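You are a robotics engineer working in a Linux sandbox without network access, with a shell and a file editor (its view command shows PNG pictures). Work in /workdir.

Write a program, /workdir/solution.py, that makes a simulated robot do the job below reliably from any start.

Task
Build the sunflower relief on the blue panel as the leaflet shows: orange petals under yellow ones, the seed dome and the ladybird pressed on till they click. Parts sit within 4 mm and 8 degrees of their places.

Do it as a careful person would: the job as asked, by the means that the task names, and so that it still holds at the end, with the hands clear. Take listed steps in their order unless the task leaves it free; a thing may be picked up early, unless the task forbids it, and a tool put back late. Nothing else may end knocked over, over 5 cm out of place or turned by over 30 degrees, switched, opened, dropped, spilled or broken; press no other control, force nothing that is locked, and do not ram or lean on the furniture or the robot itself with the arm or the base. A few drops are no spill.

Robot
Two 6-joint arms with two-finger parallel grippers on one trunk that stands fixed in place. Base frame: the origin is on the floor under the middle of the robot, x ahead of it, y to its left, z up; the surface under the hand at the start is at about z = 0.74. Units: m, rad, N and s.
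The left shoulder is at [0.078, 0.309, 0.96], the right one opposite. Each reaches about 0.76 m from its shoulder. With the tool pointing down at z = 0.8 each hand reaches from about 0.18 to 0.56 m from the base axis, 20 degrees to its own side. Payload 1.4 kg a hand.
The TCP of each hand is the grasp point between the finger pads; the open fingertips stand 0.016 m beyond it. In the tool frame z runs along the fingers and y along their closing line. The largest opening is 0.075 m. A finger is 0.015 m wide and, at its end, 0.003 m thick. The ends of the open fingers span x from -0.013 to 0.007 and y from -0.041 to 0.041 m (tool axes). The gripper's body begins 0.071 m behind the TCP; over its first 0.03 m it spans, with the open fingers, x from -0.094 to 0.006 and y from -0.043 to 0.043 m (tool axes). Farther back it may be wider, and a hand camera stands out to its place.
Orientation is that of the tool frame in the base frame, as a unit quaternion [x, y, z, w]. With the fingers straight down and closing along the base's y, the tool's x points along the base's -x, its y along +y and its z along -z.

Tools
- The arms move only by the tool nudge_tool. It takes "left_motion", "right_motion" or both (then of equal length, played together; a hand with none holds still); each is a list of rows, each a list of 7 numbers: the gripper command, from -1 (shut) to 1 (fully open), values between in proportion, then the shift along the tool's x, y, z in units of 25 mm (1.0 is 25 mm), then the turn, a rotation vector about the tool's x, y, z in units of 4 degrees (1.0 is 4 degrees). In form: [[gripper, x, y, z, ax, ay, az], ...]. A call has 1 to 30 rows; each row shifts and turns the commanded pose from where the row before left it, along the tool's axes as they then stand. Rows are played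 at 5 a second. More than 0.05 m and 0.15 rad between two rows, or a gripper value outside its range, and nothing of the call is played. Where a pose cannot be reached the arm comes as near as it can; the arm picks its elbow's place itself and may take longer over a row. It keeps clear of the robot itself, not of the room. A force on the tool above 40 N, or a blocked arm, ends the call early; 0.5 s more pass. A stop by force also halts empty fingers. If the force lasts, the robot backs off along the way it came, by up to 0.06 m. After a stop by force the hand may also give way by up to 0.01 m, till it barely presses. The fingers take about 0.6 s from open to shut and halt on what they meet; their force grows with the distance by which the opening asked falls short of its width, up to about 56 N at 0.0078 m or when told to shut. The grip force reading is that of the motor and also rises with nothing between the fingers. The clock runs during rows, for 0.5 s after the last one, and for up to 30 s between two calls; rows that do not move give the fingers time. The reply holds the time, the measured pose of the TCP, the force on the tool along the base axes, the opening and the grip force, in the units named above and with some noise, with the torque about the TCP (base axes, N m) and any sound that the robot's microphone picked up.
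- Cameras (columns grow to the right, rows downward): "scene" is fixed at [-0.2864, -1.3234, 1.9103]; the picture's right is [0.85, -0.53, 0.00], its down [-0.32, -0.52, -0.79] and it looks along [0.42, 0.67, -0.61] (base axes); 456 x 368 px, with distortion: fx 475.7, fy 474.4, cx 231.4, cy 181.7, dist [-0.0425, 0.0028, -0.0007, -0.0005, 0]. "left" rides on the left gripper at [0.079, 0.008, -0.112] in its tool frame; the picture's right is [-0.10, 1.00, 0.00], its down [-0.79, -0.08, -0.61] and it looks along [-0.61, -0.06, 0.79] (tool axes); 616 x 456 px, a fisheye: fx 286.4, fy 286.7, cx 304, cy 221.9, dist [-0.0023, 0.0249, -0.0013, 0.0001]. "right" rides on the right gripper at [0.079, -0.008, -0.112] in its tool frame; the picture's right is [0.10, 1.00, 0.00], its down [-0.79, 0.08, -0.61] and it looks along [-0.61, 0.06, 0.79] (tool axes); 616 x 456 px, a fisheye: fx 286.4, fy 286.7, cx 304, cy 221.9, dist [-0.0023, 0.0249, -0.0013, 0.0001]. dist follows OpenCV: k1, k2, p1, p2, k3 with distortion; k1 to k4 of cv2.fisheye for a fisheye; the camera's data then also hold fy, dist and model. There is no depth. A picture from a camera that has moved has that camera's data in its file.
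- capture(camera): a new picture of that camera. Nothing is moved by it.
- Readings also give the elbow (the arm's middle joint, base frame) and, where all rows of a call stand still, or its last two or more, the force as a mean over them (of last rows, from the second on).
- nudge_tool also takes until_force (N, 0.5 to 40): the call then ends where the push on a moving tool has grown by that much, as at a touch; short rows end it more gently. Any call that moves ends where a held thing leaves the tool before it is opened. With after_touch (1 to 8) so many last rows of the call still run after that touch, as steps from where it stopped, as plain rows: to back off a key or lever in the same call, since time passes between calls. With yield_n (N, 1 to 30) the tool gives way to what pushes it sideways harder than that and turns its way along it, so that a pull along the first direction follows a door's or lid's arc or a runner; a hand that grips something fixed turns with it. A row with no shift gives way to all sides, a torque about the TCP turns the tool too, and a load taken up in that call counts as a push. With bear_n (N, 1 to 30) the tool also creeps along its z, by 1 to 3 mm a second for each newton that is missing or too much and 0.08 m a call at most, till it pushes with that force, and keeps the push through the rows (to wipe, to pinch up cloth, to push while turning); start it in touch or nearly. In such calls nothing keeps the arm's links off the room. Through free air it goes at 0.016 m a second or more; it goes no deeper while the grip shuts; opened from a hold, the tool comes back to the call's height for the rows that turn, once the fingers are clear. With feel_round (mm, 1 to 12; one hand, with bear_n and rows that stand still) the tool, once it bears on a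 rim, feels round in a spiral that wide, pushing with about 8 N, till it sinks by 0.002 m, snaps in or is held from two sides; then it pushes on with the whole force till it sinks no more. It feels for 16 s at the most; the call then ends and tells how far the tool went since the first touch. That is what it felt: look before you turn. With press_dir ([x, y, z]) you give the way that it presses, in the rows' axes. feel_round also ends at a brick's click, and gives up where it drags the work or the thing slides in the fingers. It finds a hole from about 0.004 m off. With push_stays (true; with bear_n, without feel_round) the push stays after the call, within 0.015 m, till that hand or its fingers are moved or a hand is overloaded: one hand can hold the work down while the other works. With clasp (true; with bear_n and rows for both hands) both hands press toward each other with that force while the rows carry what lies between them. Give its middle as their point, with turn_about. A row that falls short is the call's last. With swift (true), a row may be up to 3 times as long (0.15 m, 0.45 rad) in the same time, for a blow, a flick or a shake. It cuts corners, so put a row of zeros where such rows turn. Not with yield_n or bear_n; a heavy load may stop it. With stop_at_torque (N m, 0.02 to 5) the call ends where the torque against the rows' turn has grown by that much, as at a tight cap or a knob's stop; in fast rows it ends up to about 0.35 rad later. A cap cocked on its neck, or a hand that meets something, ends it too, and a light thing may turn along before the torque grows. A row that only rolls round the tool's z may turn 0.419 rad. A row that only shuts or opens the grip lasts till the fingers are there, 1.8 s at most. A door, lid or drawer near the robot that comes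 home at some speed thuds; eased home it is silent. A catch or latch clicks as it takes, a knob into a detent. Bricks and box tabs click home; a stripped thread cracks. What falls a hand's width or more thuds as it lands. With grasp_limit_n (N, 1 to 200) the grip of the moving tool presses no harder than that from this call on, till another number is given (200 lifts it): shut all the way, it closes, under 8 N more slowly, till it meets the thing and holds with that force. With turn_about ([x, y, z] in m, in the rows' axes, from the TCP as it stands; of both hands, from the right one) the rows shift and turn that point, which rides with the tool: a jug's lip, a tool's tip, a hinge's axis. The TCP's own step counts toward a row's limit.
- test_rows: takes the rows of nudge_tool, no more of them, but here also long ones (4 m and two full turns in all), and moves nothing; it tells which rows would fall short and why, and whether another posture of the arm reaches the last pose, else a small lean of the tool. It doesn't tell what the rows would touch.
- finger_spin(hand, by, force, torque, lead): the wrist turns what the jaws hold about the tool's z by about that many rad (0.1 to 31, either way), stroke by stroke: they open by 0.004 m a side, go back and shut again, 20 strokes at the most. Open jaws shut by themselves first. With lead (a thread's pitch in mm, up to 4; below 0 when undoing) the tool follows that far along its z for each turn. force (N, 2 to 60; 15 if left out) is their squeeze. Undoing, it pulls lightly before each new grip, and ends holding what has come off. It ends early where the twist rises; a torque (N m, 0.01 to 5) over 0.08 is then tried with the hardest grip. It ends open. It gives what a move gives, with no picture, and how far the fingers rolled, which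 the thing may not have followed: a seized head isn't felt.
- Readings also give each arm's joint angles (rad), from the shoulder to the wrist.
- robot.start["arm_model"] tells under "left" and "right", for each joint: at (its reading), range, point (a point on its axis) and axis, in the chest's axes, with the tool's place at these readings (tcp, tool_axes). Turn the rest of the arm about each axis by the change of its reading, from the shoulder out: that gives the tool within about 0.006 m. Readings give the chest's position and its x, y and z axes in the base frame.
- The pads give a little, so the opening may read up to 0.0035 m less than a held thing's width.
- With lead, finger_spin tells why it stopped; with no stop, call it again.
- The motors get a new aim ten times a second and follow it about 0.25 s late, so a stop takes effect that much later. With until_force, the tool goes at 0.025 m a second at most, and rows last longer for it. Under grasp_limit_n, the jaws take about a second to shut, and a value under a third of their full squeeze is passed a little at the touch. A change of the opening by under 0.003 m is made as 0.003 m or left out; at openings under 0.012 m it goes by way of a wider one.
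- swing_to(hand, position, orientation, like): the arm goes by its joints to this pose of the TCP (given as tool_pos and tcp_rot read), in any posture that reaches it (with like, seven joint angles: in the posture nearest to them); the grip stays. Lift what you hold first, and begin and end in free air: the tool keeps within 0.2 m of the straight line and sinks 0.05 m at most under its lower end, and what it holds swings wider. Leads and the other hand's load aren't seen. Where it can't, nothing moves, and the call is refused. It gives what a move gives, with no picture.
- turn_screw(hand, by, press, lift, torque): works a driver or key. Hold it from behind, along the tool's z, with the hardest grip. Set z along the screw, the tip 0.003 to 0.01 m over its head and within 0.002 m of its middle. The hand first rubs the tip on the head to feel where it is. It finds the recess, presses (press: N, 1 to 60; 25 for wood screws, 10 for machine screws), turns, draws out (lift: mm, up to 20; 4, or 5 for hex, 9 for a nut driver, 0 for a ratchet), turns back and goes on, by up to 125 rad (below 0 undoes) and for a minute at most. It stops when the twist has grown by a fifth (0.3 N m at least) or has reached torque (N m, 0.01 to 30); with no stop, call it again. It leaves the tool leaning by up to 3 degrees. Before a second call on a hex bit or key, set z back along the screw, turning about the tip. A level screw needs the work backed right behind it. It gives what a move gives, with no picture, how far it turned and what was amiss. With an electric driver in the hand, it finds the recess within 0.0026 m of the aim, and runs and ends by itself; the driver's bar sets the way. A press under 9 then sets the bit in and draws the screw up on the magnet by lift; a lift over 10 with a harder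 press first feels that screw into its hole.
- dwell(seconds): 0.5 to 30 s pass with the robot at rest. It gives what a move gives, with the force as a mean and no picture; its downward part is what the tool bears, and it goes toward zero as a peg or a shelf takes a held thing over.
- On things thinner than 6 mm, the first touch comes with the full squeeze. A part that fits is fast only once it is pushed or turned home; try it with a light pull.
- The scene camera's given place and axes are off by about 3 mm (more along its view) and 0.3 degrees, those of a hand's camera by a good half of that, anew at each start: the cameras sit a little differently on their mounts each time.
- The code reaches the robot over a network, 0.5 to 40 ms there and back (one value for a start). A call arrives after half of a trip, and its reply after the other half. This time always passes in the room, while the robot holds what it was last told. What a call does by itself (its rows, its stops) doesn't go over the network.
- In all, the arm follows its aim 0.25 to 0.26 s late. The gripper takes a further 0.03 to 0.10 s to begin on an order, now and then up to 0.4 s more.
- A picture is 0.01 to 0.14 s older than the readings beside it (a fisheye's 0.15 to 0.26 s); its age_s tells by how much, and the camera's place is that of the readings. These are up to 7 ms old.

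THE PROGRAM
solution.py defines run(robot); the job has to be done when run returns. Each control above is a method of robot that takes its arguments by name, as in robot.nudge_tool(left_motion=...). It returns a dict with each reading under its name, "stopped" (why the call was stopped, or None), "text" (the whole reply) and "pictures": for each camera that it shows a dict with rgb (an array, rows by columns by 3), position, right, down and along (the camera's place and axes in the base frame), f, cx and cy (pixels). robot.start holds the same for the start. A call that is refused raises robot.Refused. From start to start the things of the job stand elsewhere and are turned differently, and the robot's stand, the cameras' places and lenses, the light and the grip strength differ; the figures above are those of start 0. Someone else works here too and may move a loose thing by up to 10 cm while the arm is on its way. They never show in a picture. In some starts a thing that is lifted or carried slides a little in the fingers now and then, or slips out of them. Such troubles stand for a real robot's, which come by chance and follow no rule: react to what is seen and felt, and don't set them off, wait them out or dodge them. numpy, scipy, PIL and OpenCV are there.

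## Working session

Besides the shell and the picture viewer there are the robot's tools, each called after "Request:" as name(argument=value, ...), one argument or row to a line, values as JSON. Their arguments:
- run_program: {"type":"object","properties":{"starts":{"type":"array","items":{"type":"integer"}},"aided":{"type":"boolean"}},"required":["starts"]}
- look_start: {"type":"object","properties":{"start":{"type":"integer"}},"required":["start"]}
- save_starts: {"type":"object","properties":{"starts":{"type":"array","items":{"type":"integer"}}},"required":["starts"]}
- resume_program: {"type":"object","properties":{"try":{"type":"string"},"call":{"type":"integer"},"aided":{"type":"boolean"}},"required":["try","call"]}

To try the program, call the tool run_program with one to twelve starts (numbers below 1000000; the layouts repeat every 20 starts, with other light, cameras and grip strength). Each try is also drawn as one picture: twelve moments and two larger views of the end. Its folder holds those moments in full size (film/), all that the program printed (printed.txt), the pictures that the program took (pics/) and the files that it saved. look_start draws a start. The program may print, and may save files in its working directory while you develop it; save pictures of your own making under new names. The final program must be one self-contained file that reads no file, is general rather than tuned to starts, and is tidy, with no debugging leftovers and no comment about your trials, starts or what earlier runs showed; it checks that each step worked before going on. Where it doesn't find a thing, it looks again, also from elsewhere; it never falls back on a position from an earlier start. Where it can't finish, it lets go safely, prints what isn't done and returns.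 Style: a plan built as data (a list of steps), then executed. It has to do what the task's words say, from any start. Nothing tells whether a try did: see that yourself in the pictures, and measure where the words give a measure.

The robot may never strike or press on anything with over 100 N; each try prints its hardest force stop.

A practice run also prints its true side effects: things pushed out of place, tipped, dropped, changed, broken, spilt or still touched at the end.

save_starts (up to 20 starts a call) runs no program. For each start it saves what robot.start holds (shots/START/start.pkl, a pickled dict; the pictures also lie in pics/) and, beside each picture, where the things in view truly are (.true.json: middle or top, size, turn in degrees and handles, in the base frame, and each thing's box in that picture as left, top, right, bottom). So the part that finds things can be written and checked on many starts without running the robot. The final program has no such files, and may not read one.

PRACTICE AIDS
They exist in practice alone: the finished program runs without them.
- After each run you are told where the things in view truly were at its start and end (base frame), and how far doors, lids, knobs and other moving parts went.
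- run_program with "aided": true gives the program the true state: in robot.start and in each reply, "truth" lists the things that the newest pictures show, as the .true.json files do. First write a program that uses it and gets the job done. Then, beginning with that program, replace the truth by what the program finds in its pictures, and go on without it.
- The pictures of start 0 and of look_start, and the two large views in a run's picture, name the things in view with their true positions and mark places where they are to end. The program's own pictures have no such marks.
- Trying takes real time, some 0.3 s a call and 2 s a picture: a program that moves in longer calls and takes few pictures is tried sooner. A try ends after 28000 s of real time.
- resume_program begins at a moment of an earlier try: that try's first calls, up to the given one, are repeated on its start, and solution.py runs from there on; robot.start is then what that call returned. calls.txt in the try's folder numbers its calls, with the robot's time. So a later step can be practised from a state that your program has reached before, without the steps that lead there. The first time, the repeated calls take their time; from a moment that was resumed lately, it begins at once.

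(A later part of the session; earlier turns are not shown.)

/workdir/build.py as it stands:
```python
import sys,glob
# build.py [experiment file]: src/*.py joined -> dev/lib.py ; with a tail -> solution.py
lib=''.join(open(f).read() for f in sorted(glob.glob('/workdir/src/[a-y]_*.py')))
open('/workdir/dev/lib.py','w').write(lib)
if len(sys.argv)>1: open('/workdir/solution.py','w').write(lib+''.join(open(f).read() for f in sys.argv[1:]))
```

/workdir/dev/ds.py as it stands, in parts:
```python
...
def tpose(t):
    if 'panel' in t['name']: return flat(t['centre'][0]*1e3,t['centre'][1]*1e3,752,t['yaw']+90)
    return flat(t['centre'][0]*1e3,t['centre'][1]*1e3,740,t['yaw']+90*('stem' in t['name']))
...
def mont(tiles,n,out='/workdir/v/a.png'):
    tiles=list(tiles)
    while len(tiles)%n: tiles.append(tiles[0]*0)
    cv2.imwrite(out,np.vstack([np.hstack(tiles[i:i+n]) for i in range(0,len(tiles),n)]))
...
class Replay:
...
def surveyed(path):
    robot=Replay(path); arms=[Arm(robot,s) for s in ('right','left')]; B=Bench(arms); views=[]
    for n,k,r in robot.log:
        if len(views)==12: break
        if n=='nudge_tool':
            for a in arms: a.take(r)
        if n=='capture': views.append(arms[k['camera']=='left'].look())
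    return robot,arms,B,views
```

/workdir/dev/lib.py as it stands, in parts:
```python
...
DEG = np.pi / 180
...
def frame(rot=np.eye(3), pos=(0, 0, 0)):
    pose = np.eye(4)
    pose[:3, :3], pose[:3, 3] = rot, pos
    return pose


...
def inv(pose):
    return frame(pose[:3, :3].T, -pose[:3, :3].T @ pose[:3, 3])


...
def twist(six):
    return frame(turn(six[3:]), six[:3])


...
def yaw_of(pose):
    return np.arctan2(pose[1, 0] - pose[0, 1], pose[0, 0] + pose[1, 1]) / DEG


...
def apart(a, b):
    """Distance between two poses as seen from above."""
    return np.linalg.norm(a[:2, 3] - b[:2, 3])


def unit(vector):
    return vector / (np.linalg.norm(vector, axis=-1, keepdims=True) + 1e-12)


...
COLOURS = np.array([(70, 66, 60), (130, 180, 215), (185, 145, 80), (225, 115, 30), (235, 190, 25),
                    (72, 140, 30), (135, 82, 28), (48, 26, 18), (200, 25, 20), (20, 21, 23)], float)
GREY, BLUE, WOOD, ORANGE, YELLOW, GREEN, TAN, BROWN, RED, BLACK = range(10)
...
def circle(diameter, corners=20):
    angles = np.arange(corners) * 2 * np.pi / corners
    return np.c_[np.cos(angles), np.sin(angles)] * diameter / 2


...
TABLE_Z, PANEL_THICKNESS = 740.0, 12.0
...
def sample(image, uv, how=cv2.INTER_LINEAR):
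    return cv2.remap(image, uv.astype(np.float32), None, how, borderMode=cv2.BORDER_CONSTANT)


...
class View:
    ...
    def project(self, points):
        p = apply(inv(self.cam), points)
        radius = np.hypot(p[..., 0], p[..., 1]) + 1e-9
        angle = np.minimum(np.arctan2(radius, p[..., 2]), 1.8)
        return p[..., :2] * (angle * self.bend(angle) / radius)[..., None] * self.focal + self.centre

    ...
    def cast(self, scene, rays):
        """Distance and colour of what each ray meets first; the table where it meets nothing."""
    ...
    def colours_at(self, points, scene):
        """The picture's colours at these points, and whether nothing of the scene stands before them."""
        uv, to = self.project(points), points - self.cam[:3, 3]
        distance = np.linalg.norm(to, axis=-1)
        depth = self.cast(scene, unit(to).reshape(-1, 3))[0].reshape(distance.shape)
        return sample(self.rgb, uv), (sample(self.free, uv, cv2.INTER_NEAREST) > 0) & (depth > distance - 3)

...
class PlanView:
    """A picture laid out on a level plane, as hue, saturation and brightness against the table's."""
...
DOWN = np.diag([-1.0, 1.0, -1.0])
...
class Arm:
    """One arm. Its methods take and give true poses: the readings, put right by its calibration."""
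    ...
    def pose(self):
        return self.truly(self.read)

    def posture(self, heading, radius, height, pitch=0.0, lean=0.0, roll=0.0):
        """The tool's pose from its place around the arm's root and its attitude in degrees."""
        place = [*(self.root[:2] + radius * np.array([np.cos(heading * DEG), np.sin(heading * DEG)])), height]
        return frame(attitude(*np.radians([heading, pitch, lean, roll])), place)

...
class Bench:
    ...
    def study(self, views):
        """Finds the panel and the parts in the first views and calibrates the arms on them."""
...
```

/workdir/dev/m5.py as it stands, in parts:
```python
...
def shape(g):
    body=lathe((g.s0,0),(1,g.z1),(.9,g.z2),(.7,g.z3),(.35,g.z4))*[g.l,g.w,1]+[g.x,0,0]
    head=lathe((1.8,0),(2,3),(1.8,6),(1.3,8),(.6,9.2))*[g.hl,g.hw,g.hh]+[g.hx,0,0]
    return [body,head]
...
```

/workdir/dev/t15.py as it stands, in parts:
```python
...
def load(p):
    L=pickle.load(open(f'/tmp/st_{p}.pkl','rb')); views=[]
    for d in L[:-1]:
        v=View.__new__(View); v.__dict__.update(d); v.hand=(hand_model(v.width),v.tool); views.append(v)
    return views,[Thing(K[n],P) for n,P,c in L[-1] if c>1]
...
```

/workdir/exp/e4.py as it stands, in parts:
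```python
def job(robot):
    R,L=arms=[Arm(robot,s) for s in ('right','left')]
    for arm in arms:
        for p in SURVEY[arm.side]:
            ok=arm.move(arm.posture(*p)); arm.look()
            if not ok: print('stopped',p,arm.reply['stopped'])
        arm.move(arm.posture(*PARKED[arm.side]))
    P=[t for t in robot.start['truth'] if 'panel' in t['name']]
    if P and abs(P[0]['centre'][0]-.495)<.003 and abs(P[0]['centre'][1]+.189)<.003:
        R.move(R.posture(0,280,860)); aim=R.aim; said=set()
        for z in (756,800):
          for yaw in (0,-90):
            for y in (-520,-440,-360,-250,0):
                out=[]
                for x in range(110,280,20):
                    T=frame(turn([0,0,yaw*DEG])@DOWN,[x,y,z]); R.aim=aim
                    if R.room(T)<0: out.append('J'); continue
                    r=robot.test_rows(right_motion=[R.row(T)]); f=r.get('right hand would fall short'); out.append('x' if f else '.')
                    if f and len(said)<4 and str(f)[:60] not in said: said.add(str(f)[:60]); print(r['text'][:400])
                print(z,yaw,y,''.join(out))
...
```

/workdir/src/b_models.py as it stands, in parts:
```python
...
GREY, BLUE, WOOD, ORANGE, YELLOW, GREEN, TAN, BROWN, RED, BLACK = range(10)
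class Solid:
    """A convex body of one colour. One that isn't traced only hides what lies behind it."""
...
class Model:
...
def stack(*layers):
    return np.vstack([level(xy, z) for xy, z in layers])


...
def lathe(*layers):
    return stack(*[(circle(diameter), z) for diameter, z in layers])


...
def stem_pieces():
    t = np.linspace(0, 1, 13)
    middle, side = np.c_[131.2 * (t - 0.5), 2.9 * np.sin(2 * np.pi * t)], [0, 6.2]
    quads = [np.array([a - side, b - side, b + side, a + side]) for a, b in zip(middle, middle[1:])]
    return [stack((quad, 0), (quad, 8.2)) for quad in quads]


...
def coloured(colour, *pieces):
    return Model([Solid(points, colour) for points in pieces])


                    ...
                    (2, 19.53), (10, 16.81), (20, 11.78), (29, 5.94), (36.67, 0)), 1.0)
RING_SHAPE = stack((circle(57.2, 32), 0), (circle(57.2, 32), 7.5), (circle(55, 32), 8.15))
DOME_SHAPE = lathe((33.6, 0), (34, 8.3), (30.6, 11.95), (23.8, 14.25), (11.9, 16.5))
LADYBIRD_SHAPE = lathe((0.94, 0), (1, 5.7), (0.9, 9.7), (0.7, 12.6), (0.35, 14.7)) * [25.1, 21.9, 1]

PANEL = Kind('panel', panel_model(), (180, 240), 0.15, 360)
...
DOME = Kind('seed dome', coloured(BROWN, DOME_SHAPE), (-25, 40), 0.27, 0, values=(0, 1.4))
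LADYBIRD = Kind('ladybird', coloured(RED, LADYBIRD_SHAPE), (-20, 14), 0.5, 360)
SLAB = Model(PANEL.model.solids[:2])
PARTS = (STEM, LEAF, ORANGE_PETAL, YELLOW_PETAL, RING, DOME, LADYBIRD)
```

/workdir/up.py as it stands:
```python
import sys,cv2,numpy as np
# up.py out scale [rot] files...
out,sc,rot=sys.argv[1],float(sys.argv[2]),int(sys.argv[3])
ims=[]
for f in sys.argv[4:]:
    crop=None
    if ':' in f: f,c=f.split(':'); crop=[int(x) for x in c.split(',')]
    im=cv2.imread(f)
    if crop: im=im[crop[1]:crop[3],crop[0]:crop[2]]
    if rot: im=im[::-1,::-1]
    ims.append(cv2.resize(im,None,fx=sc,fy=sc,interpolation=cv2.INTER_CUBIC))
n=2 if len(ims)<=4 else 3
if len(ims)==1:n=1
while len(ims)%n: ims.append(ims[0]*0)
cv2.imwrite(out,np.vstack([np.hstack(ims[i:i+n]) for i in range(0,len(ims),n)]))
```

```bash
cd /workdir/dev; cat > m6.py <<'E'
from ds import *
import re
st,log=pickle.load(open('../runs/011_start0/log.pkl','rb'))
R=Arm(Replay('../runs/011_start0/log.pkl'),'right'); A=R.posture(0,280,860)
for n,k,r in log:
    if n=='test_rows':
        row=np.array(k['right_motion'][0][1:]); T=A@twist(np.r_[row[:3]*25,row[3:]*4*DEG]); f=r.get('right hand would fall short')
        if f and 'short by' in str(f) and T[2,3]<760: print(T[:3,3].round(),round(yaw_of(T@frame(DOWN))),re.sub(r'row 1|the arm would|another.*','',str(f))[:100])
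E
python m6.py; cd ..; python up.py v/a.png 2.5 0 runs/011_start0/film/$(ls runs/011_start0/film | head -1); ls runs/011_start0/film
```

```text
[ 110. -520.  756.] 0  (:  meet the robot's body; short by 0.086 m and 0.0 rad; 
[ 130. -520.  756.] 0  (:  meet the robot's body; short by 0.06 m and 0.0 rad; 
[ 110. -440.  756.] 0  (:  meet the robot's body; short by 0.076 m and 0.0 rad; no clear posture reaches the last pose fro
[ 130. -440.  756.] 0  (:  meet the robot's body; short by 0.053 m and 0.0 rad; no clear posture reaches the last pose fro
[ 150. -440.  756.] 0  (:  meet the robot's body; short by 0.027 m and 0.0 rad; no clear posture reaches the last pose fro
[ 110. -360.  756.] 0  (:  meet the robot's body; short by 0.085 m and 0.0 rad; no clear posture reaches the last pose fro
[ 130. -360.  756.] 0  (:  meet the robot's body; short by 0.066 m and 0.0 rad; no clear posture reaches the last pose fro
[ 150. -360.  756.] 0  (:  meet the robot's body; short by 0.049 m and 0.0 rad; no clear posture reaches the last pose fro
[ 170. -360.  756.] 0  (:  meet the robot's body; short by 0.03 m and 0.0 rad; no clear posture reaches the last pose from
[ 190. -360.  756.] 0  (:  meet the robot's body; short by 0.011 m and 0.0 rad; no clear posture reaches the last pose fro
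[ 110. -250.  756.] 0  (:  meet the robot's body; short by 0.118 m and 0.0 rad; no clear posture reaches the last pose fro
[ 130. -250.  756.] 0  (:  meet the robot's body; short by 0.086 m and 0.0 rad; no clear posture reaches the last pose fro
[ 150. -250.  756.] 0  (:  meet the robot's body; short by 0.051 m and 0.0 rad; no clear posture reaches the last pose fro
[ 170. -250.  756.] 0  (:  meet the robot's body; short by 0.034 m and 0.0 rad; no clear posture reaches the last pose fro
[ 190. -250.  756.] 0  (:  meet the robot's body; short by 0.014 m and 0.0 rad; no clear posture reaches the last pose fro
[110.   0. 756.] 0  (:  meet the robot's body; short by 0.101 m and 0.0 rad; no clear posture reaches the last pose fro
[130.   0. 756.] 0  (:  meet the robot's body; short by 0.074 m and 0.0 rad; no clear posture reaches the last pose fro
[150.   0. 756.] 0  (:  meet the robot's body; short by 0.042 m and 0.0 rad; no clear posture reaches the last pose fro
[ 110. -440.  756.] -90  (:  meet the robot's body; short by 0.131 m and 0.716 rad; no clear posture reaches the last pose f
[ 130. -440.  756.] -90  (:  meet the robot's body; short by 0.112 m and 0.646 rad; no clear posture reaches the last pose f
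[ 150. -440.  756.] -90  (:  meet the robot's body; short by 0.092 m and 0.576 rad; no clear posture reaches the last pose f
[ 170. -440.  756.] -90  (:  meet the robot's body; short by 0.073 m and 0.489 rad; no clear posture reaches the last pose f
[ 190. -440.  756.] -90  (:  meet the robot's body; short by 0.051 m and 0.349 rad; no clear posture reaches the last pose f
[ 210. -440.  756.] -90  (:  meet the robot's body; short by 0.026 m and 0.192 rad; no clear posture reaches the last pose f
[ 110. -360.  756.] -90  (:  meet the robot's body; short by 0.118 m and 0.716 rad; no clear posture reaches the last pose f
[ 130. -360.  756.] -90  (:  meet the robot's body; short by 0.099 m and 0.646 rad; no clear posture reaches the last pose f
[ 150. -360.  756.] -90  (:  meet the robot's body; short by 0.081 m and 0.576 rad; no clear posture reaches the last pose f
[ 170. -360.  756.] -90  (:  meet the robot's body; short by 0.063 m and 0.489 rad; no clear posture reaches the last pose f
[ 190. -360.  756.] -90  (:  meet the robot's body; short by 0.043 m and 0.349 rad; no clear posture reaches the last pose f
[ 210. -360.  756.] -90  (:  meet the robot's body; short by 0.021 m and 0.192 rad; no clear posture reaches the last pose f
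[ 170. -250.  756.] -90  (:  meet the robot's body; short by 0.061 m and 0.471 rad; no clear posture reaches the last pose f
[ 190. -250.  756.] -90  (:  meet the robot's body; short by 0.043 m and 0.349 rad; no clear posture reaches the last pose f
[ 210. -250.  756.] -90  (:  meet the robot's body; short by 0.021 m and 0.192 rad; no clear posture reaches the last pose f
00_0s.png
01_7s.png
02_7s.png
03_12s.png
04_17s.png
05_24s.png
06_24s.png
07_30s.png
08_35s.png
09_41s.png
10_41s.png
11_44s.png
```

View /workdir/runs/012_start16/film.png

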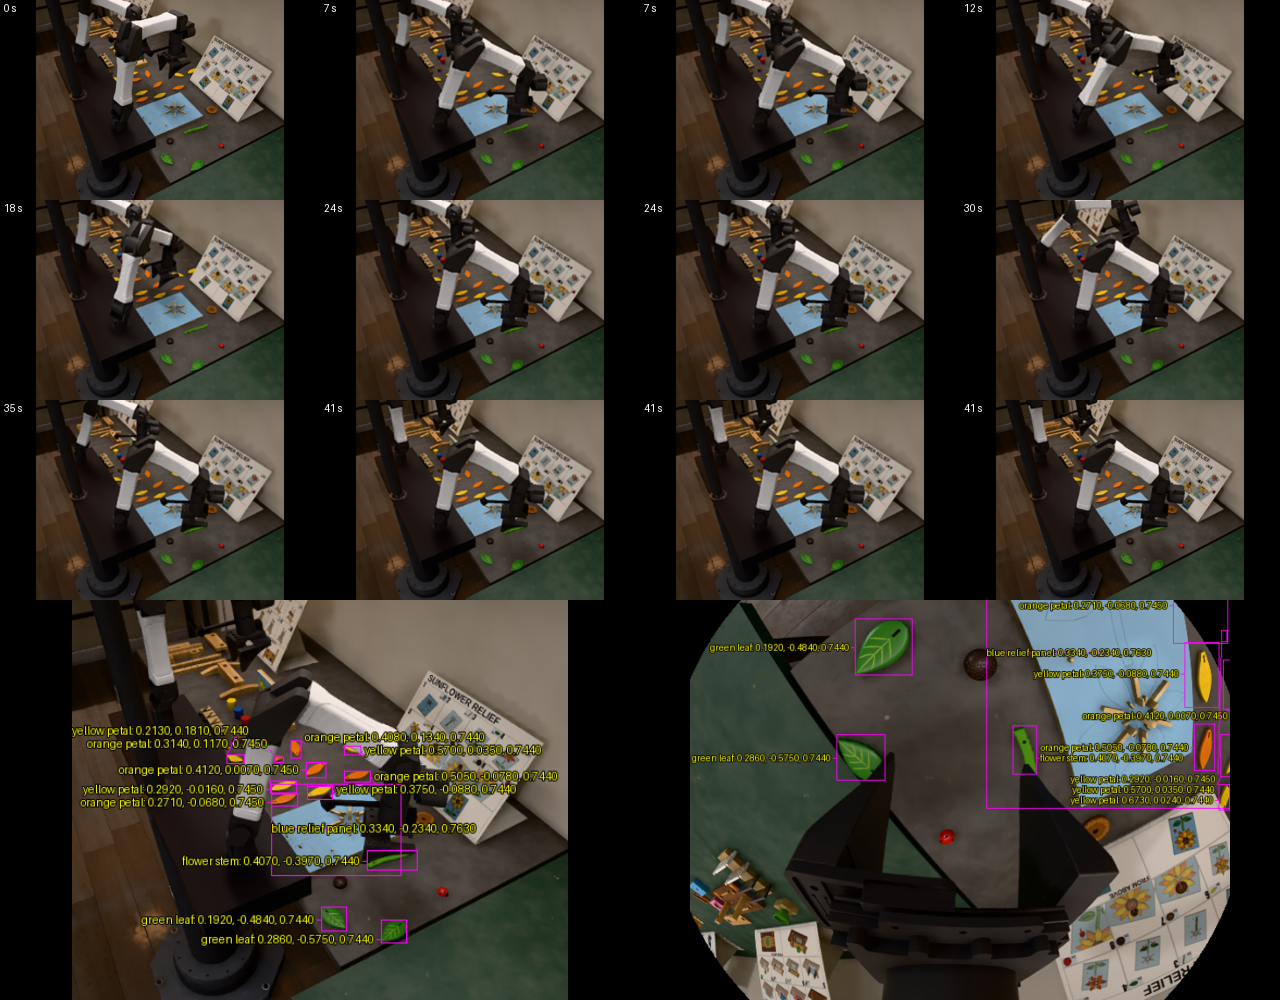

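```bash
cd /workdir/dev; cat > m7.py <<'E'
from ds import *
robot,arms,B,views=surveyed('../runs/012_start16/log.pkl')
p=robot.start['pictures']['scene']; im=cv2.resize((255*(p['rgb']/255)**.45).astype(np.uint8)[80:330,20:270,::-1],None,fx=3,fy=3,interpolation=cv2.INTER_CUBIC)
R=np.array([p['right'],p['down'],p['along']]); c=np.array(p['position'])*1e3
def pr(X): q=(np.array(X,float)-c)@R.T; return ((q[...,:2]/q[...,2:]*p['f']+[p['cx'],p['cy']])-[20,80])*3
def back(u,z): d=np.r_[(np.array(u)/3+[20,80]-[p['cx'],p['cy']])/p['f'],1]@R; return c+d*(z-c[2])/d[2]
x0,x1,y0,z0,z1=map(float,sys.argv[1:6])
for a,b in (((x0,-y0,z1),(x1,-y0,z1)),((x1,-y0,z1),(x1,y0,z1)),((x0,-y0,z0),(x1,-y0,z0)),((x1,-y0,z0),(x1,-y0,z1))):
    for q in pr(np.linspace(a,b,12)): cv2.circle(im,tuple(q.round().astype(int)),2,(0,255,0),-1)
out=np.zeros((912,750+616,3),np.uint8); out[:750,:750]=im
for k,i in enumerate((1,4)):
    v=views[i]; t=(255*(v.rgb.clip(0,255)/255)**.45).astype(np.uint8)[...,::-1].copy()
    for a,b in (((x0,-y0,z1),(x1,-y0,z1)),((x1,-y0,z1),(x1,y0,z1)),((x1,-y0,z0),(x1,y0,z0))):
        for q in v.project(np.linspace(a,b,40)): cv2.circle(t,tuple(q.round().astype(int)),1,(0,255,0),-1)
    out[456*k:456*k+456,750:]=t
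cv2.imwrite('../v/a.png',out)
E
python m7.py -100 150 400 840 893
```

```text
(no output)
```

View /workdir/v/a.png

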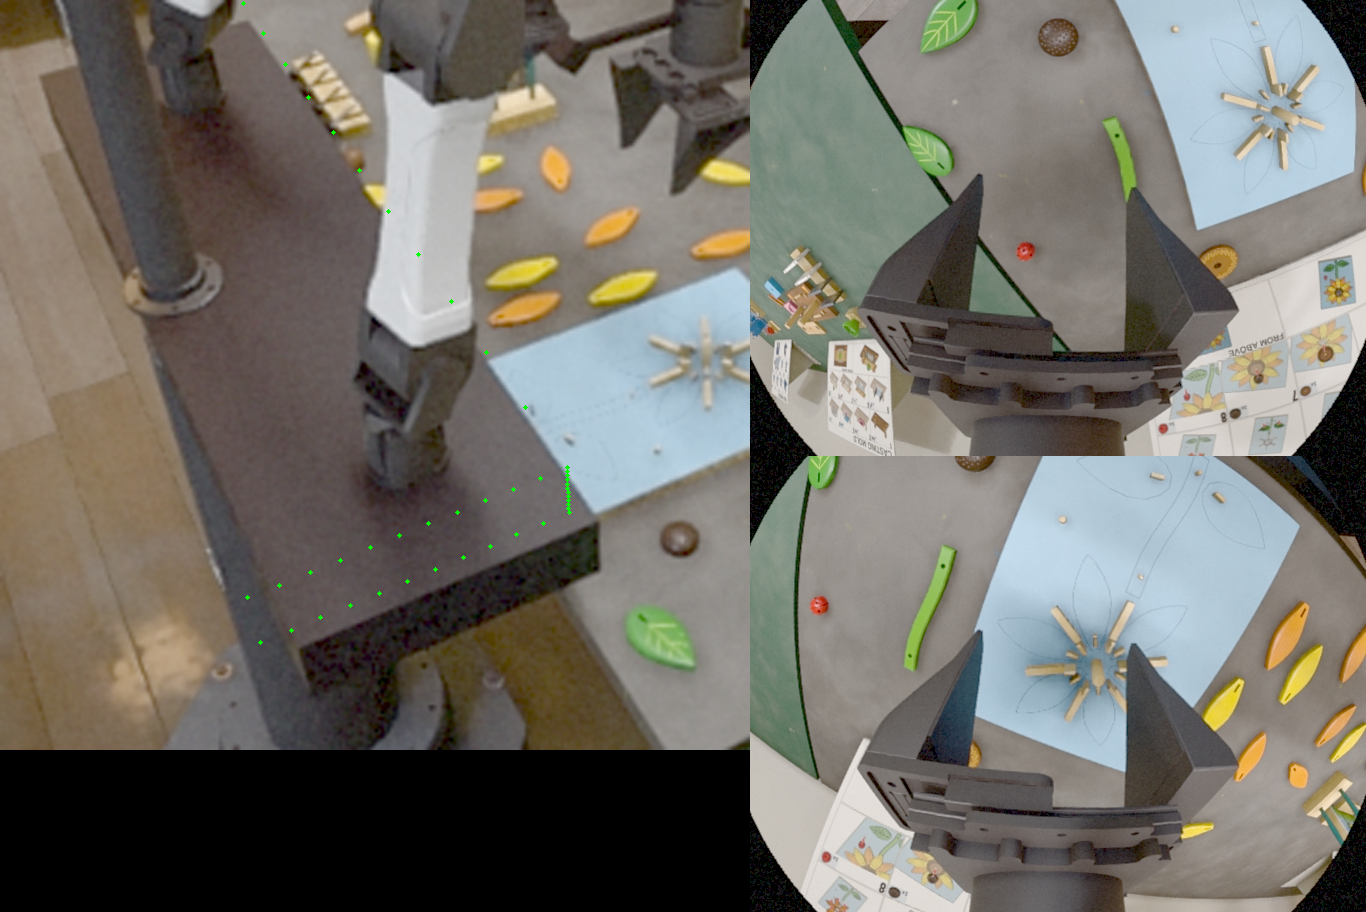

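```bash
cd /workdir; python - <<'E'
p='src/b_models.py'; s=open(p).read()
s=s.replace('''    middle, side = np.c_[131.2 * (t - 0.5), 2.9 * np.sin(2 * np.pi * t)], [0, 6.2]
    quads = [np.array([a - side, b - side, b + side, a + side]) for a, b in zip(middle, middle[1:])]
    return [stack((quad, 0), (quad, 8.2)) for quad in quads]''','''    middle = np.c_[131.8 * (t - 0.5), 2.93 * np.sin(2 * np.pi * t)]
    quad = lambda a, b, side: np.array([a - [0, side], b - [0, side], b + [0, side], a + [0, side]])
    return [stack((quad(a, b, 6.45), 0), (quad(a, b, 6.45), 7.1), (quad(a, b, 5.7), 8.45))
            for a, b in zip(middle, middle[1:])]''')
s=s.replace('''RING_SHAPE = stack((circle(57.2, 32), 0), (circle(57.2, 32), 7.5), (circle(55, 32), 8.15))
DOME_SHAPE = lathe((33.6, 0), (34, 8.3), (30.6, 11.95), (23.8, 14.25), (11.9, 16.5))
LADYBIRD_SHAPE = lathe((0.94, 0), (1, 5.7), (0.9, 9.7), (0.7, 12.6), (0.35, 14.7)) * [25.1, 21.9, 1]
''','''RING_SHAPE = stack((circle(57.7, 32), 0), (circle(58, 32), 7.1), (circle(56.1, 32), 8.4))
DOME_SHAPE = lathe((33.9, 0), (34.4, 8.4), (31, 12), (24.1, 14.4), (12, 16.5))
SHELL_LAYERS, SHELL_SIZE, SHELL_SHIFT = ((0.95, 0), (1, 6.9), (0.9, 10.55), (0.7, 12.7), (0.35, 14.9)), (24.5, 21.5, 1), -0.45
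LADYBIRD_SHELL = lathe(*SHELL_LAYERS) * SHELL_SIZE + [SHELL_SHIFT, 0, 0]
LADYBIRD_HEAD = lathe((0.9, 0), (1, 3.2), (0.9, 6.4), (0.65, 8.6), (0.3, 9.8)) * [8.9, 12.5, 1] + [9.8, 0, 0]
LADYBIRD_SPOTS = ((-6.3, 5.4), (5.2, 5.7), (-1.3, 10))
''')
s=s.replace("coloured(RED, LADYBIRD_SHAPE)","Model([Solid(LADYBIRD_SHELL, RED), Solid(LADYBIRD_HEAD, BLACK)])")
open(p,'w').write(s)
E
python build.py; cd dev; sed -i 's/if len(views)==12: break/if len(views)==(13 if path.split("\/")[-2]>"011" else 12): break/' ds.py
cat > m8.py <<'E'
from ds import *
import glob
K={k.name:k for k in PARTS+(PANEL,)}
def path(s): return glob.glob(f'../runs/01[12]_start{s}/log.pkl')[0]
def truth(st):
    return [({'green leaf':'leaf','flower stem':'stem','blue relief panel':'panel'}.get(t['name'],t['name']),tpose(t)) for t in st]
if __name__=='__main__':
  for s in map(int,sys.argv[1:]):
    t=time.time(); robot,arms,B,views=surveyed(path(s)); B.study(views)
    T=truth(robot.start['truth']); P=[p for n,p in T if n=='panel'][0]; M=P@inv(B.panel.pose)
    n=lambda t:sum(x[1] is t for x in B.sightings); out=[]
    for th in B.loose:
        c=[p for nm,p in T if nm==th.kind.name and apart(p,M@th.pose)<12]
        if not c or n(th)<2 or (th.kind.slot and abs(yaw_of(inv(c[0])@M@th.pose))>10): out.append(f"{th.kind.name}{'*' if c else ''}@{th.pose[0,3]:.0f},{th.pose[1,3]:.0f}x{n(th)}"+(f" yaw{yaw_of(inv(c[0])@M@th.pose):.0f}" if c else ''))
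    miss=[(nm,p[:2,3].round()) for nm,p in T if nm!='panel' and not any(th.kind.name==nm and apart(p,M@th.pose)<12 for th in B.loose)]
    print(s,f'{time.time()-t:.0f}s',n(B.panel),(B.panel.pose[:2,3]-P[:2,3]).round(),[round(a.errors[6]) for a in arms],out,'MISS',miss,flush=True)
    pickle.dump([dict(rgb=v.rgb.astype(np.float16),cam=v.cam,tool=v.tool,width=v.width,focal=v.focal,centre=v.centre,dist=v.dist,free=v.free) for v in views]+[[(t.kind.name,t.pose,n(t)) for t in [B.panel]+B.loose]],open(f'/tmp/st_{s}.pkl','wb'))
E
python m8.py 0 1 2 3 4 5 6 7 8 9 > /tmp/o1 2>&1 & python m8.py 10 11 12 13 14 15 16 17 18 19 > /tmp/o2 2>&1; wait; cat /tmp/o1 /tmp/o2
```

```text
0 9s 13 [-9.  1.] [-8, -2] ['seed dome@542,-485x5', 'yellow petal@643,132x5', 'orange petal*@553,215x10 yaw176', 'seed dome@349,313x1', 'seed dome@407,314x1', 'yellow petal@650,535x1'] MISS []
1 8s 13 [-6. -9.] [-7, 2] ['seed ring@435,-446x7', 'seed dome@242,-515x2', 'ladybird@525,-453x4', 'leaf@541,-379x1'] MISS []
2 8s 13 [-3.  3.] [-7, -1] ['seed ring@482,-309x9', 'seed dome@474,-396x10', 'ladybird@454,-449x3', 'orange petal*@475,173x1 yaw0', 'yellow petal@592,601x1'] MISS []
3 8s 10 [ -3. -12.] [-5, 1] ['seed ring@396,-347x9', 'ladybird@464,-410x2', 'ladybird@468,-409x3', 'orange petal@508,141x2', 'orange petal@625,342x2', 'yellow petal*@490,67x1 yaw1', 'seed dome@648,-351x2'] MISS [('yellow petal', array([272., 357.]))]
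4 9s 12 [11. 11.] [-5, 0] ['seed ring@613,-486x5', 'seed dome@512,-503x7', 'orange petal*@746,-30x1 yaw-3', 'yellow petal@672,427x1', 'ladybird@630,-419x1', 'yellow petal@648,451x1', 'seed ring@568,-124x1'] MISS []
5 8s 12 [-1.  5.] [-6, -1] ['seed dome@414,-527x5', 'seed ring@618,-488x5', 'ladybird@514,-461x3'] MISS []
6 8s 11 [-14.  -7.] [-8, 0] ['leaf*@575,-430x1 yaw0', 'seed ring@421,-385x7', 'seed dome@334,-417x6', 'ladybird@490,-503x3', 'orange petal@662,-134x1', 'orange petal*@458,111x7 yaw-178', 'orange petal@781,-204x1', 'orange petal@325,188x1'] MISS []
7 8s 12 [-13.  -1.] [-9, 0] ['seed ring@544,-282x8', 'seed dome@455,-285x12', 'ladybird@373,-435x5', 'yellow petal*@482,171x7 yaw-178', 'stem@267,-293x1'] MISS []
8 8s 11 [  4. -10.] [-3, 1] ['seed ring@389,-315x9', 'seed dome@467,-282x7', 'ladybird@413,-413x7', 'yellow petal@324,145x1', 'seed dome@469,-281x1'] MISS []
9 8s 13 [5. 9.] [-4, -2] ['seed ring@525,-302x8', 'seed dome@583,-386x4', 'ladybird@265,-394x2', 'seed dome@588,-394x1'] MISS []
10 10s 12 [ 2. 10.] [-4, 2] ['seed ring@475,-403x6', 'ladybird@344,-407x4', 'seed dome@455,-501x4', 'yellow petal@436,-65x1'] MISS [('orange petal', array([214., 153.]))]
11 8s 13 [-14. -10.] [-8, 1] ['seed ring@589,-305x9', 'seed dome@508,-351x7', 'ladybird@679,-379x2', 'yellow petal@314,422x1', 'yellow petal@604,581x1'] MISS []
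12 6s 7 [0. 3.] [-6, 0] ['seed ring@535,-415x5', 'seed dome@322,-429x4', 'ladybird@473,-566x3', 'yellow petal*@283,187x1 yaw-1', 'stem@342,-404x1', 'yellow petal@520,475x1'] MISS [('orange petal', array([273.,  91.])), ('orange petal', array([508.,  55.]))]
13 8s 12 [-3. -2.] [-5, 3] ['seed dome@282,-483x3', 'seed ring@511,-509x5', 'ladybird@402,-376x3', 'yellow petal*@481,110x8 yaw-180'] MISS []
14 9s 12 [-11.   8.] [-7, -6] ['seed ring@500,-460x6', 'seed dome@482,-576x5', 'ladybird@599,-509x4', 'yellow petal*@474,52x8 yaw-176', 'seed dome@302,219x1', 'yellow petal@527,468x1'] MISS []
15 8s 10 [-10.   5.] [-6, -6] ['seed ring@398,-365x7', 'seed dome@523,-289x6', 'ladybird@350,-268x7', 'seed dome@526,-286x4', 'orange petal*@401,165x1 yaw-1', 'yellow petal@688,-331x1'] MISS []
16 8s 12 [-16.  -7.] [-9, 2] ['seed ring@541,-340x6', 'seed dome@233,-407x3', 'ladybird@424,-555x5', 'yellow petal*@671,9x3 yaw178', 'yellow petal*@655,15x1 yaw-3'] MISS []
17 8s 13 [-5. -0.] [-7, -3] ['seed ring@517,-369x5', 'ladybird@443,-388x3', 'seed dome@668,-406x2', 'stem*@614,-373x1 yaw0', 'orange petal@583,302x2', 'stem@625,-390x1', 'leaf@487,-478x1', 'seed ring@528,-379x1'] MISS []
18 9s 12 [-10.  -0.] [-9, 0] ['seed ring@450,-346x10', 'seed dome@467,-478x8', 'ladybird@521,-486x2', 'yellow petal*@295,185x1 yaw-0'] MISS []
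19 8s 12 [-7.  2.] [-6, -1] ['seed ring@425,-475x6', 'seed dome@546,-396x7', 'ladybird@519,-483x2', 'ladybird@514,-474x1'] MISS []
```

```bash
cd /workdir/dev; cat > m9.py <<'E'
from t15 import *
def oddness(v,kit):
    uv=np.stack(np.meshgrid(np.arange(0,616,4),np.arange(0,456,4)),-1)+1.5
    rays=v.rays(uv).reshape(-1,3)
    cover=lambda scene: cv2.resize(cv2.dilate((v.cast(scene,rays)[0]<np.inf).reshape(uv.shape[:2]).astype(np.uint8),np.ones((5,5),np.uint8)),(616,456))>0
    hsv=cv2.cvtColor(cv2.GaussianBlur(v.rgb,(5,5),0)+8,cv2.COLOR_RGB2HSV)
    level=np.median(PlanView(v,[v.hand],TABLE_Z,6.).table.max(1))+8
    seen=(v.free>0)&~cover([v.hand])
    odd=((hsv[...,2]>1.7*level)|(hsv[...,1]>.28))&seen&~cover(kit)
    odd=cv2.dilate(cv2.morphologyEx(odd.astype(np.uint8),cv2.MORPH_OPEN,np.ones((3,3),np.uint8)),np.ones((9,9),np.uint8))
    return np.where(odd>0,1,-3.*seen).astype(np.float32)
def carve(views,things):
    x,y=np.meshgrid(np.arange(0,1000,8.),np.arange(-800,720,8.),indexing='ij'); H=np.zeros(x.shape); alive=np.ones(x.shape,bool)
    votes=[oddness(v,[t.body for t in things]) for v in views]
    for h in np.arange(6,300,12):
        if not alive.any(): break
        pts=np.c_[x[alive],y[alive],np.full(alive.sum(),TABLE_Z+h)]
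        alive[alive]=sum(sample(m,v.project(pts)[None],cv2.INTER_NEAREST)[0] for v,m in zip(views,votes))>0; H[alive]=h+6
    return H,votes
if __name__=='__main__':
  T=[]
  for p in sys.argv[1:]:
    views,things=load(p)
    for v in views: v.rgb=v.rgb.astype(np.float32)
    t=time.time(); H,votes=carve(views,things); print(time.time()-t)
    x,y=np.meshgrid(np.arange(0,1000,4.),np.arange(-800,720,4.),indexing='ij'); G=np.stack([x,y,0*x+740],-1)
    m=np.nanmedian([np.where((sample(k,v.project(G),0)!=0)[...,None],sample(v.rgb,v.project(G)),np.nan) for v,k in zip(views,votes)],0)
    m=(255*(np.nan_to_num(m).clip(0,255)/255)**.7).astype(np.uint8)[...,::-1]; H=cv2.resize(H,x.shape[::-1],interpolation=0)
    c=cv2.applyColorMap(H.clip(0,255).astype(np.uint8),cv2.COLORMAP_TURBO); T+=[m[::-1,::-1],np.where(H[...,None]>0,c,m)[::-1,::-1]]
  mont(T,4)
E
python m9.py 0 3 4 6 10 12 14 16
```

```text
0.3198075294494629
0.3048064708709717
0.29726433753967285
0.3198108673095703
0.306241512298584
0.36215996742248535
0.31952786445617676
0.31132054328918457
```

View /workdir/v/a.png

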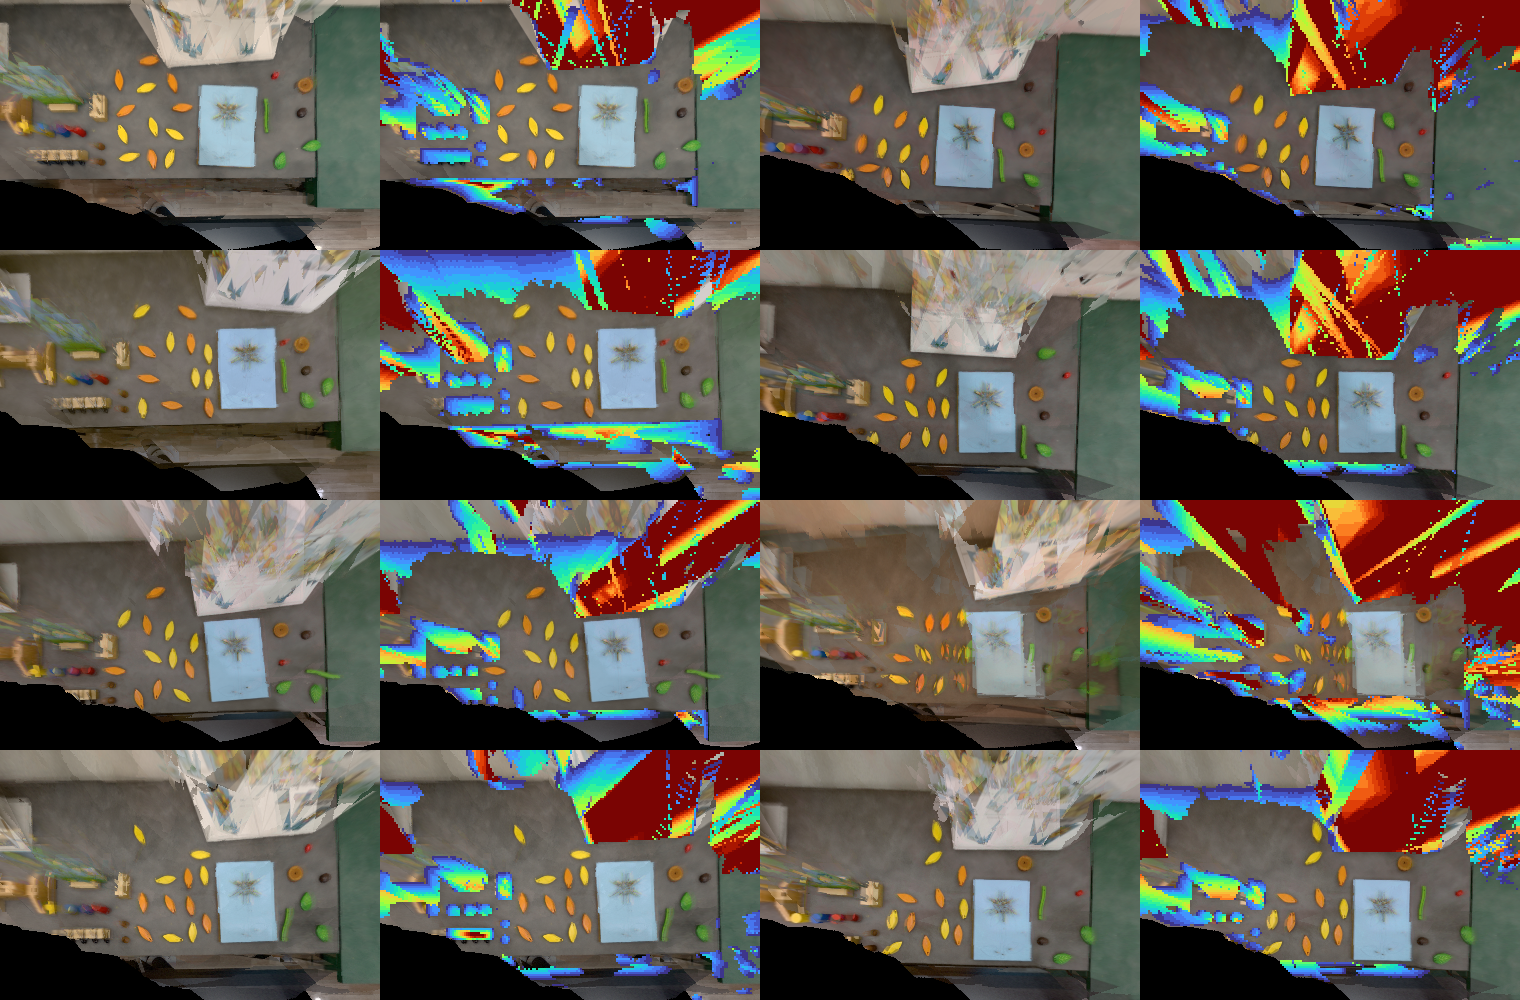

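```bash
cd /workdir/dev; cat > m10.py <<'E'
from m8 import *
for s in range(20):
    robot,arms,B,views=surveyed(path(s)); out=[]
    for a in arms:
        med=[]
        for v in views:
            if v.arm is not a: continue
            x,y=np.meshgrid(np.arange(200,700,6.),np.arange(-550,350,6.)); pts=np.stack([x,y,0*x+740],-1); rgb,ok=v.colours_at(pts,[v.hand]); ok&=unit(pts-v.cam[:3,3])[...,2]<-.5
            c=rgb[ok]; val=c.sum(1); c=c[(val>np.percentile(val,10))&(val<np.percentile(val,45))]; med.append(np.median(c,0))
        med=np.array(med); m=np.median(med,0); out.append(f"{m.round()} cast {(m/COLOURS[GREY]/(m/COLOURS[GREY]).mean())} lv {med[:,1].min():.0f}-{med[:,1].max():.0f} rb {(med[:,0]/med[:,2]).min():.2f}-{(med[:,0]/med[:,2]).max():.2f}")
    print(s,*out)
E
python m10.py
```

```text
0 [62. 67. 68.] cast [0.87 1.   1.13] lv 57-78 rb 0.90-1.10 [67. 68. 65.] cast [0.94 1.   1.06] lv 50-74 rb 0.99-1.24
1 [57. 51. 41.] cast [1.07 1.02 0.92] lv 47-58 rb 1.33-1.36 [60. 50. 42.] cast [1.11 0.99 0.91] lv 46-55 rb 1.40-1.47
2 [58. 60. 50.] cast [0.97 1.06 0.98] lv 57-74 rb 1.12-1.27 [63. 54. 44.] cast [1.09 1.   0.9 ] lv 47-60 rb 1.39-1.49
3 [50. 49. 44.] cast [0.98 1.01 1.01] lv 45-52 rb 1.06-1.18 [49. 48. 44.] cast [0.98 1.01 1.01] lv 45-49 rb 1.09-1.14
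4 [63. 58. 43.] cast [1.09 1.06 0.86] lv 50-68 rb 1.43-2.22 [76. 66. 48.] cast [1.13 1.04 0.83] lv 44-75 rb 1.50-2.58
5 [72. 73. 67.] cast [0.95 1.02 1.02] lv 68-78 rb 1.03-1.13 [66. 65. 60.] cast [0.96 1.   1.03] lv 59-71 rb 1.06-1.11
6 [60. 56. 49.] cast [1.02 1.   0.98] lv 49-59 rb 1.17-1.25 [53. 47. 42.] cast [1.05 0.99 0.96] lv 42-51 rb 1.23-1.32
7 [55. 57. 48.] cast [0.96 1.06 0.99] lv 49-67 rb 1.11-1.20 [65. 61. 53.] cast [1.01 1.01 0.97] lv 54-65 rb 1.21-1.25
8 [53. 55. 46.] cast [0.97 1.07 0.97] lv 47-62 rb 1.14-1.20 [57. 54. 44.] cast [1.04 1.03 0.92] lv 48-60 rb 1.29-1.38
9 [71. 70. 61.] cast [0.98 1.03 0.99] lv 65-80 rb 1.12-1.23 [63. 56. 47.] cast [1.06 1.01 0.92] lv 48-60 rb 1.32-1.39
10 [68. 63. 56.] cast [1.02 1.   0.98] lv 55-75 rb 1.18-1.36 [66. 57. 48.] cast [1.09 0.99 0.92] lv 42-58 rb 1.36-1.53
11 [51. 45. 35.] cast [1.09 1.02 0.89] lv 42-48 rb 1.32-1.53 [51. 47. 40.] cast [1.03 1.01 0.96] lv 41-50 rb 1.25-1.36
12 [73. 72. 59.] cast [1.   1.05 0.94] lv 64-75 rb 1.24-1.31 [64. 53. 39.] cast [1.16 1.02 0.82] lv 50-58 rb 1.61-1.72
13 [60. 59. 52.] cast [0.98 1.02 1.  ] lv 49-62 rb 1.13-1.24 [49. 49. 43.] cast [0.97 1.03 1.  ] lv 44-60 rb 1.10-1.20
14 [74. 72. 68.] cast [0.97 1.   1.04] lv 67-81 rb 1.09-1.15 [60. 57. 55.] cast [0.97 0.98 1.04] lv 54-70 rb 1.07-1.10
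15 [54. 58. 44.] cast [0.97 1.1  0.93] lv 53-66 rb 1.10-1.34 [70. 64. 52.] cast [1.06 1.03 0.91] lv 61-68 rb 1.33-1.37
16 [66. 59. 51.] cast [1.06 1.   0.95] lv 49-62 rb 1.25-1.34 [68. 59. 51.] cast [1.07 0.99 0.94] lv 49-65 rb 1.31-1.43
17 [83. 77. 64.] cast [1.04 1.03 0.93] lv 60-107 rb 1.23-2.21 [80. 73. 61.] cast [1.06 1.01 0.93] lv 28-80 rb 1.24-2.51
18 [54. 50. 42.] cast [1.03 1.02 0.95] lv 45-54 rb 1.26-1.33 [60. 57. 49.] cast [1.01 1.02 0.97] lv 53-60 rb 1.20-1.23
19 [78. 73. 66.] cast [1.01 1.   0.99] lv 65-78 rb 1.14-1.19 [70. 68. 63.] cast [0.97 1.   1.02] lv 59-73 rb 1.10-1.15
```

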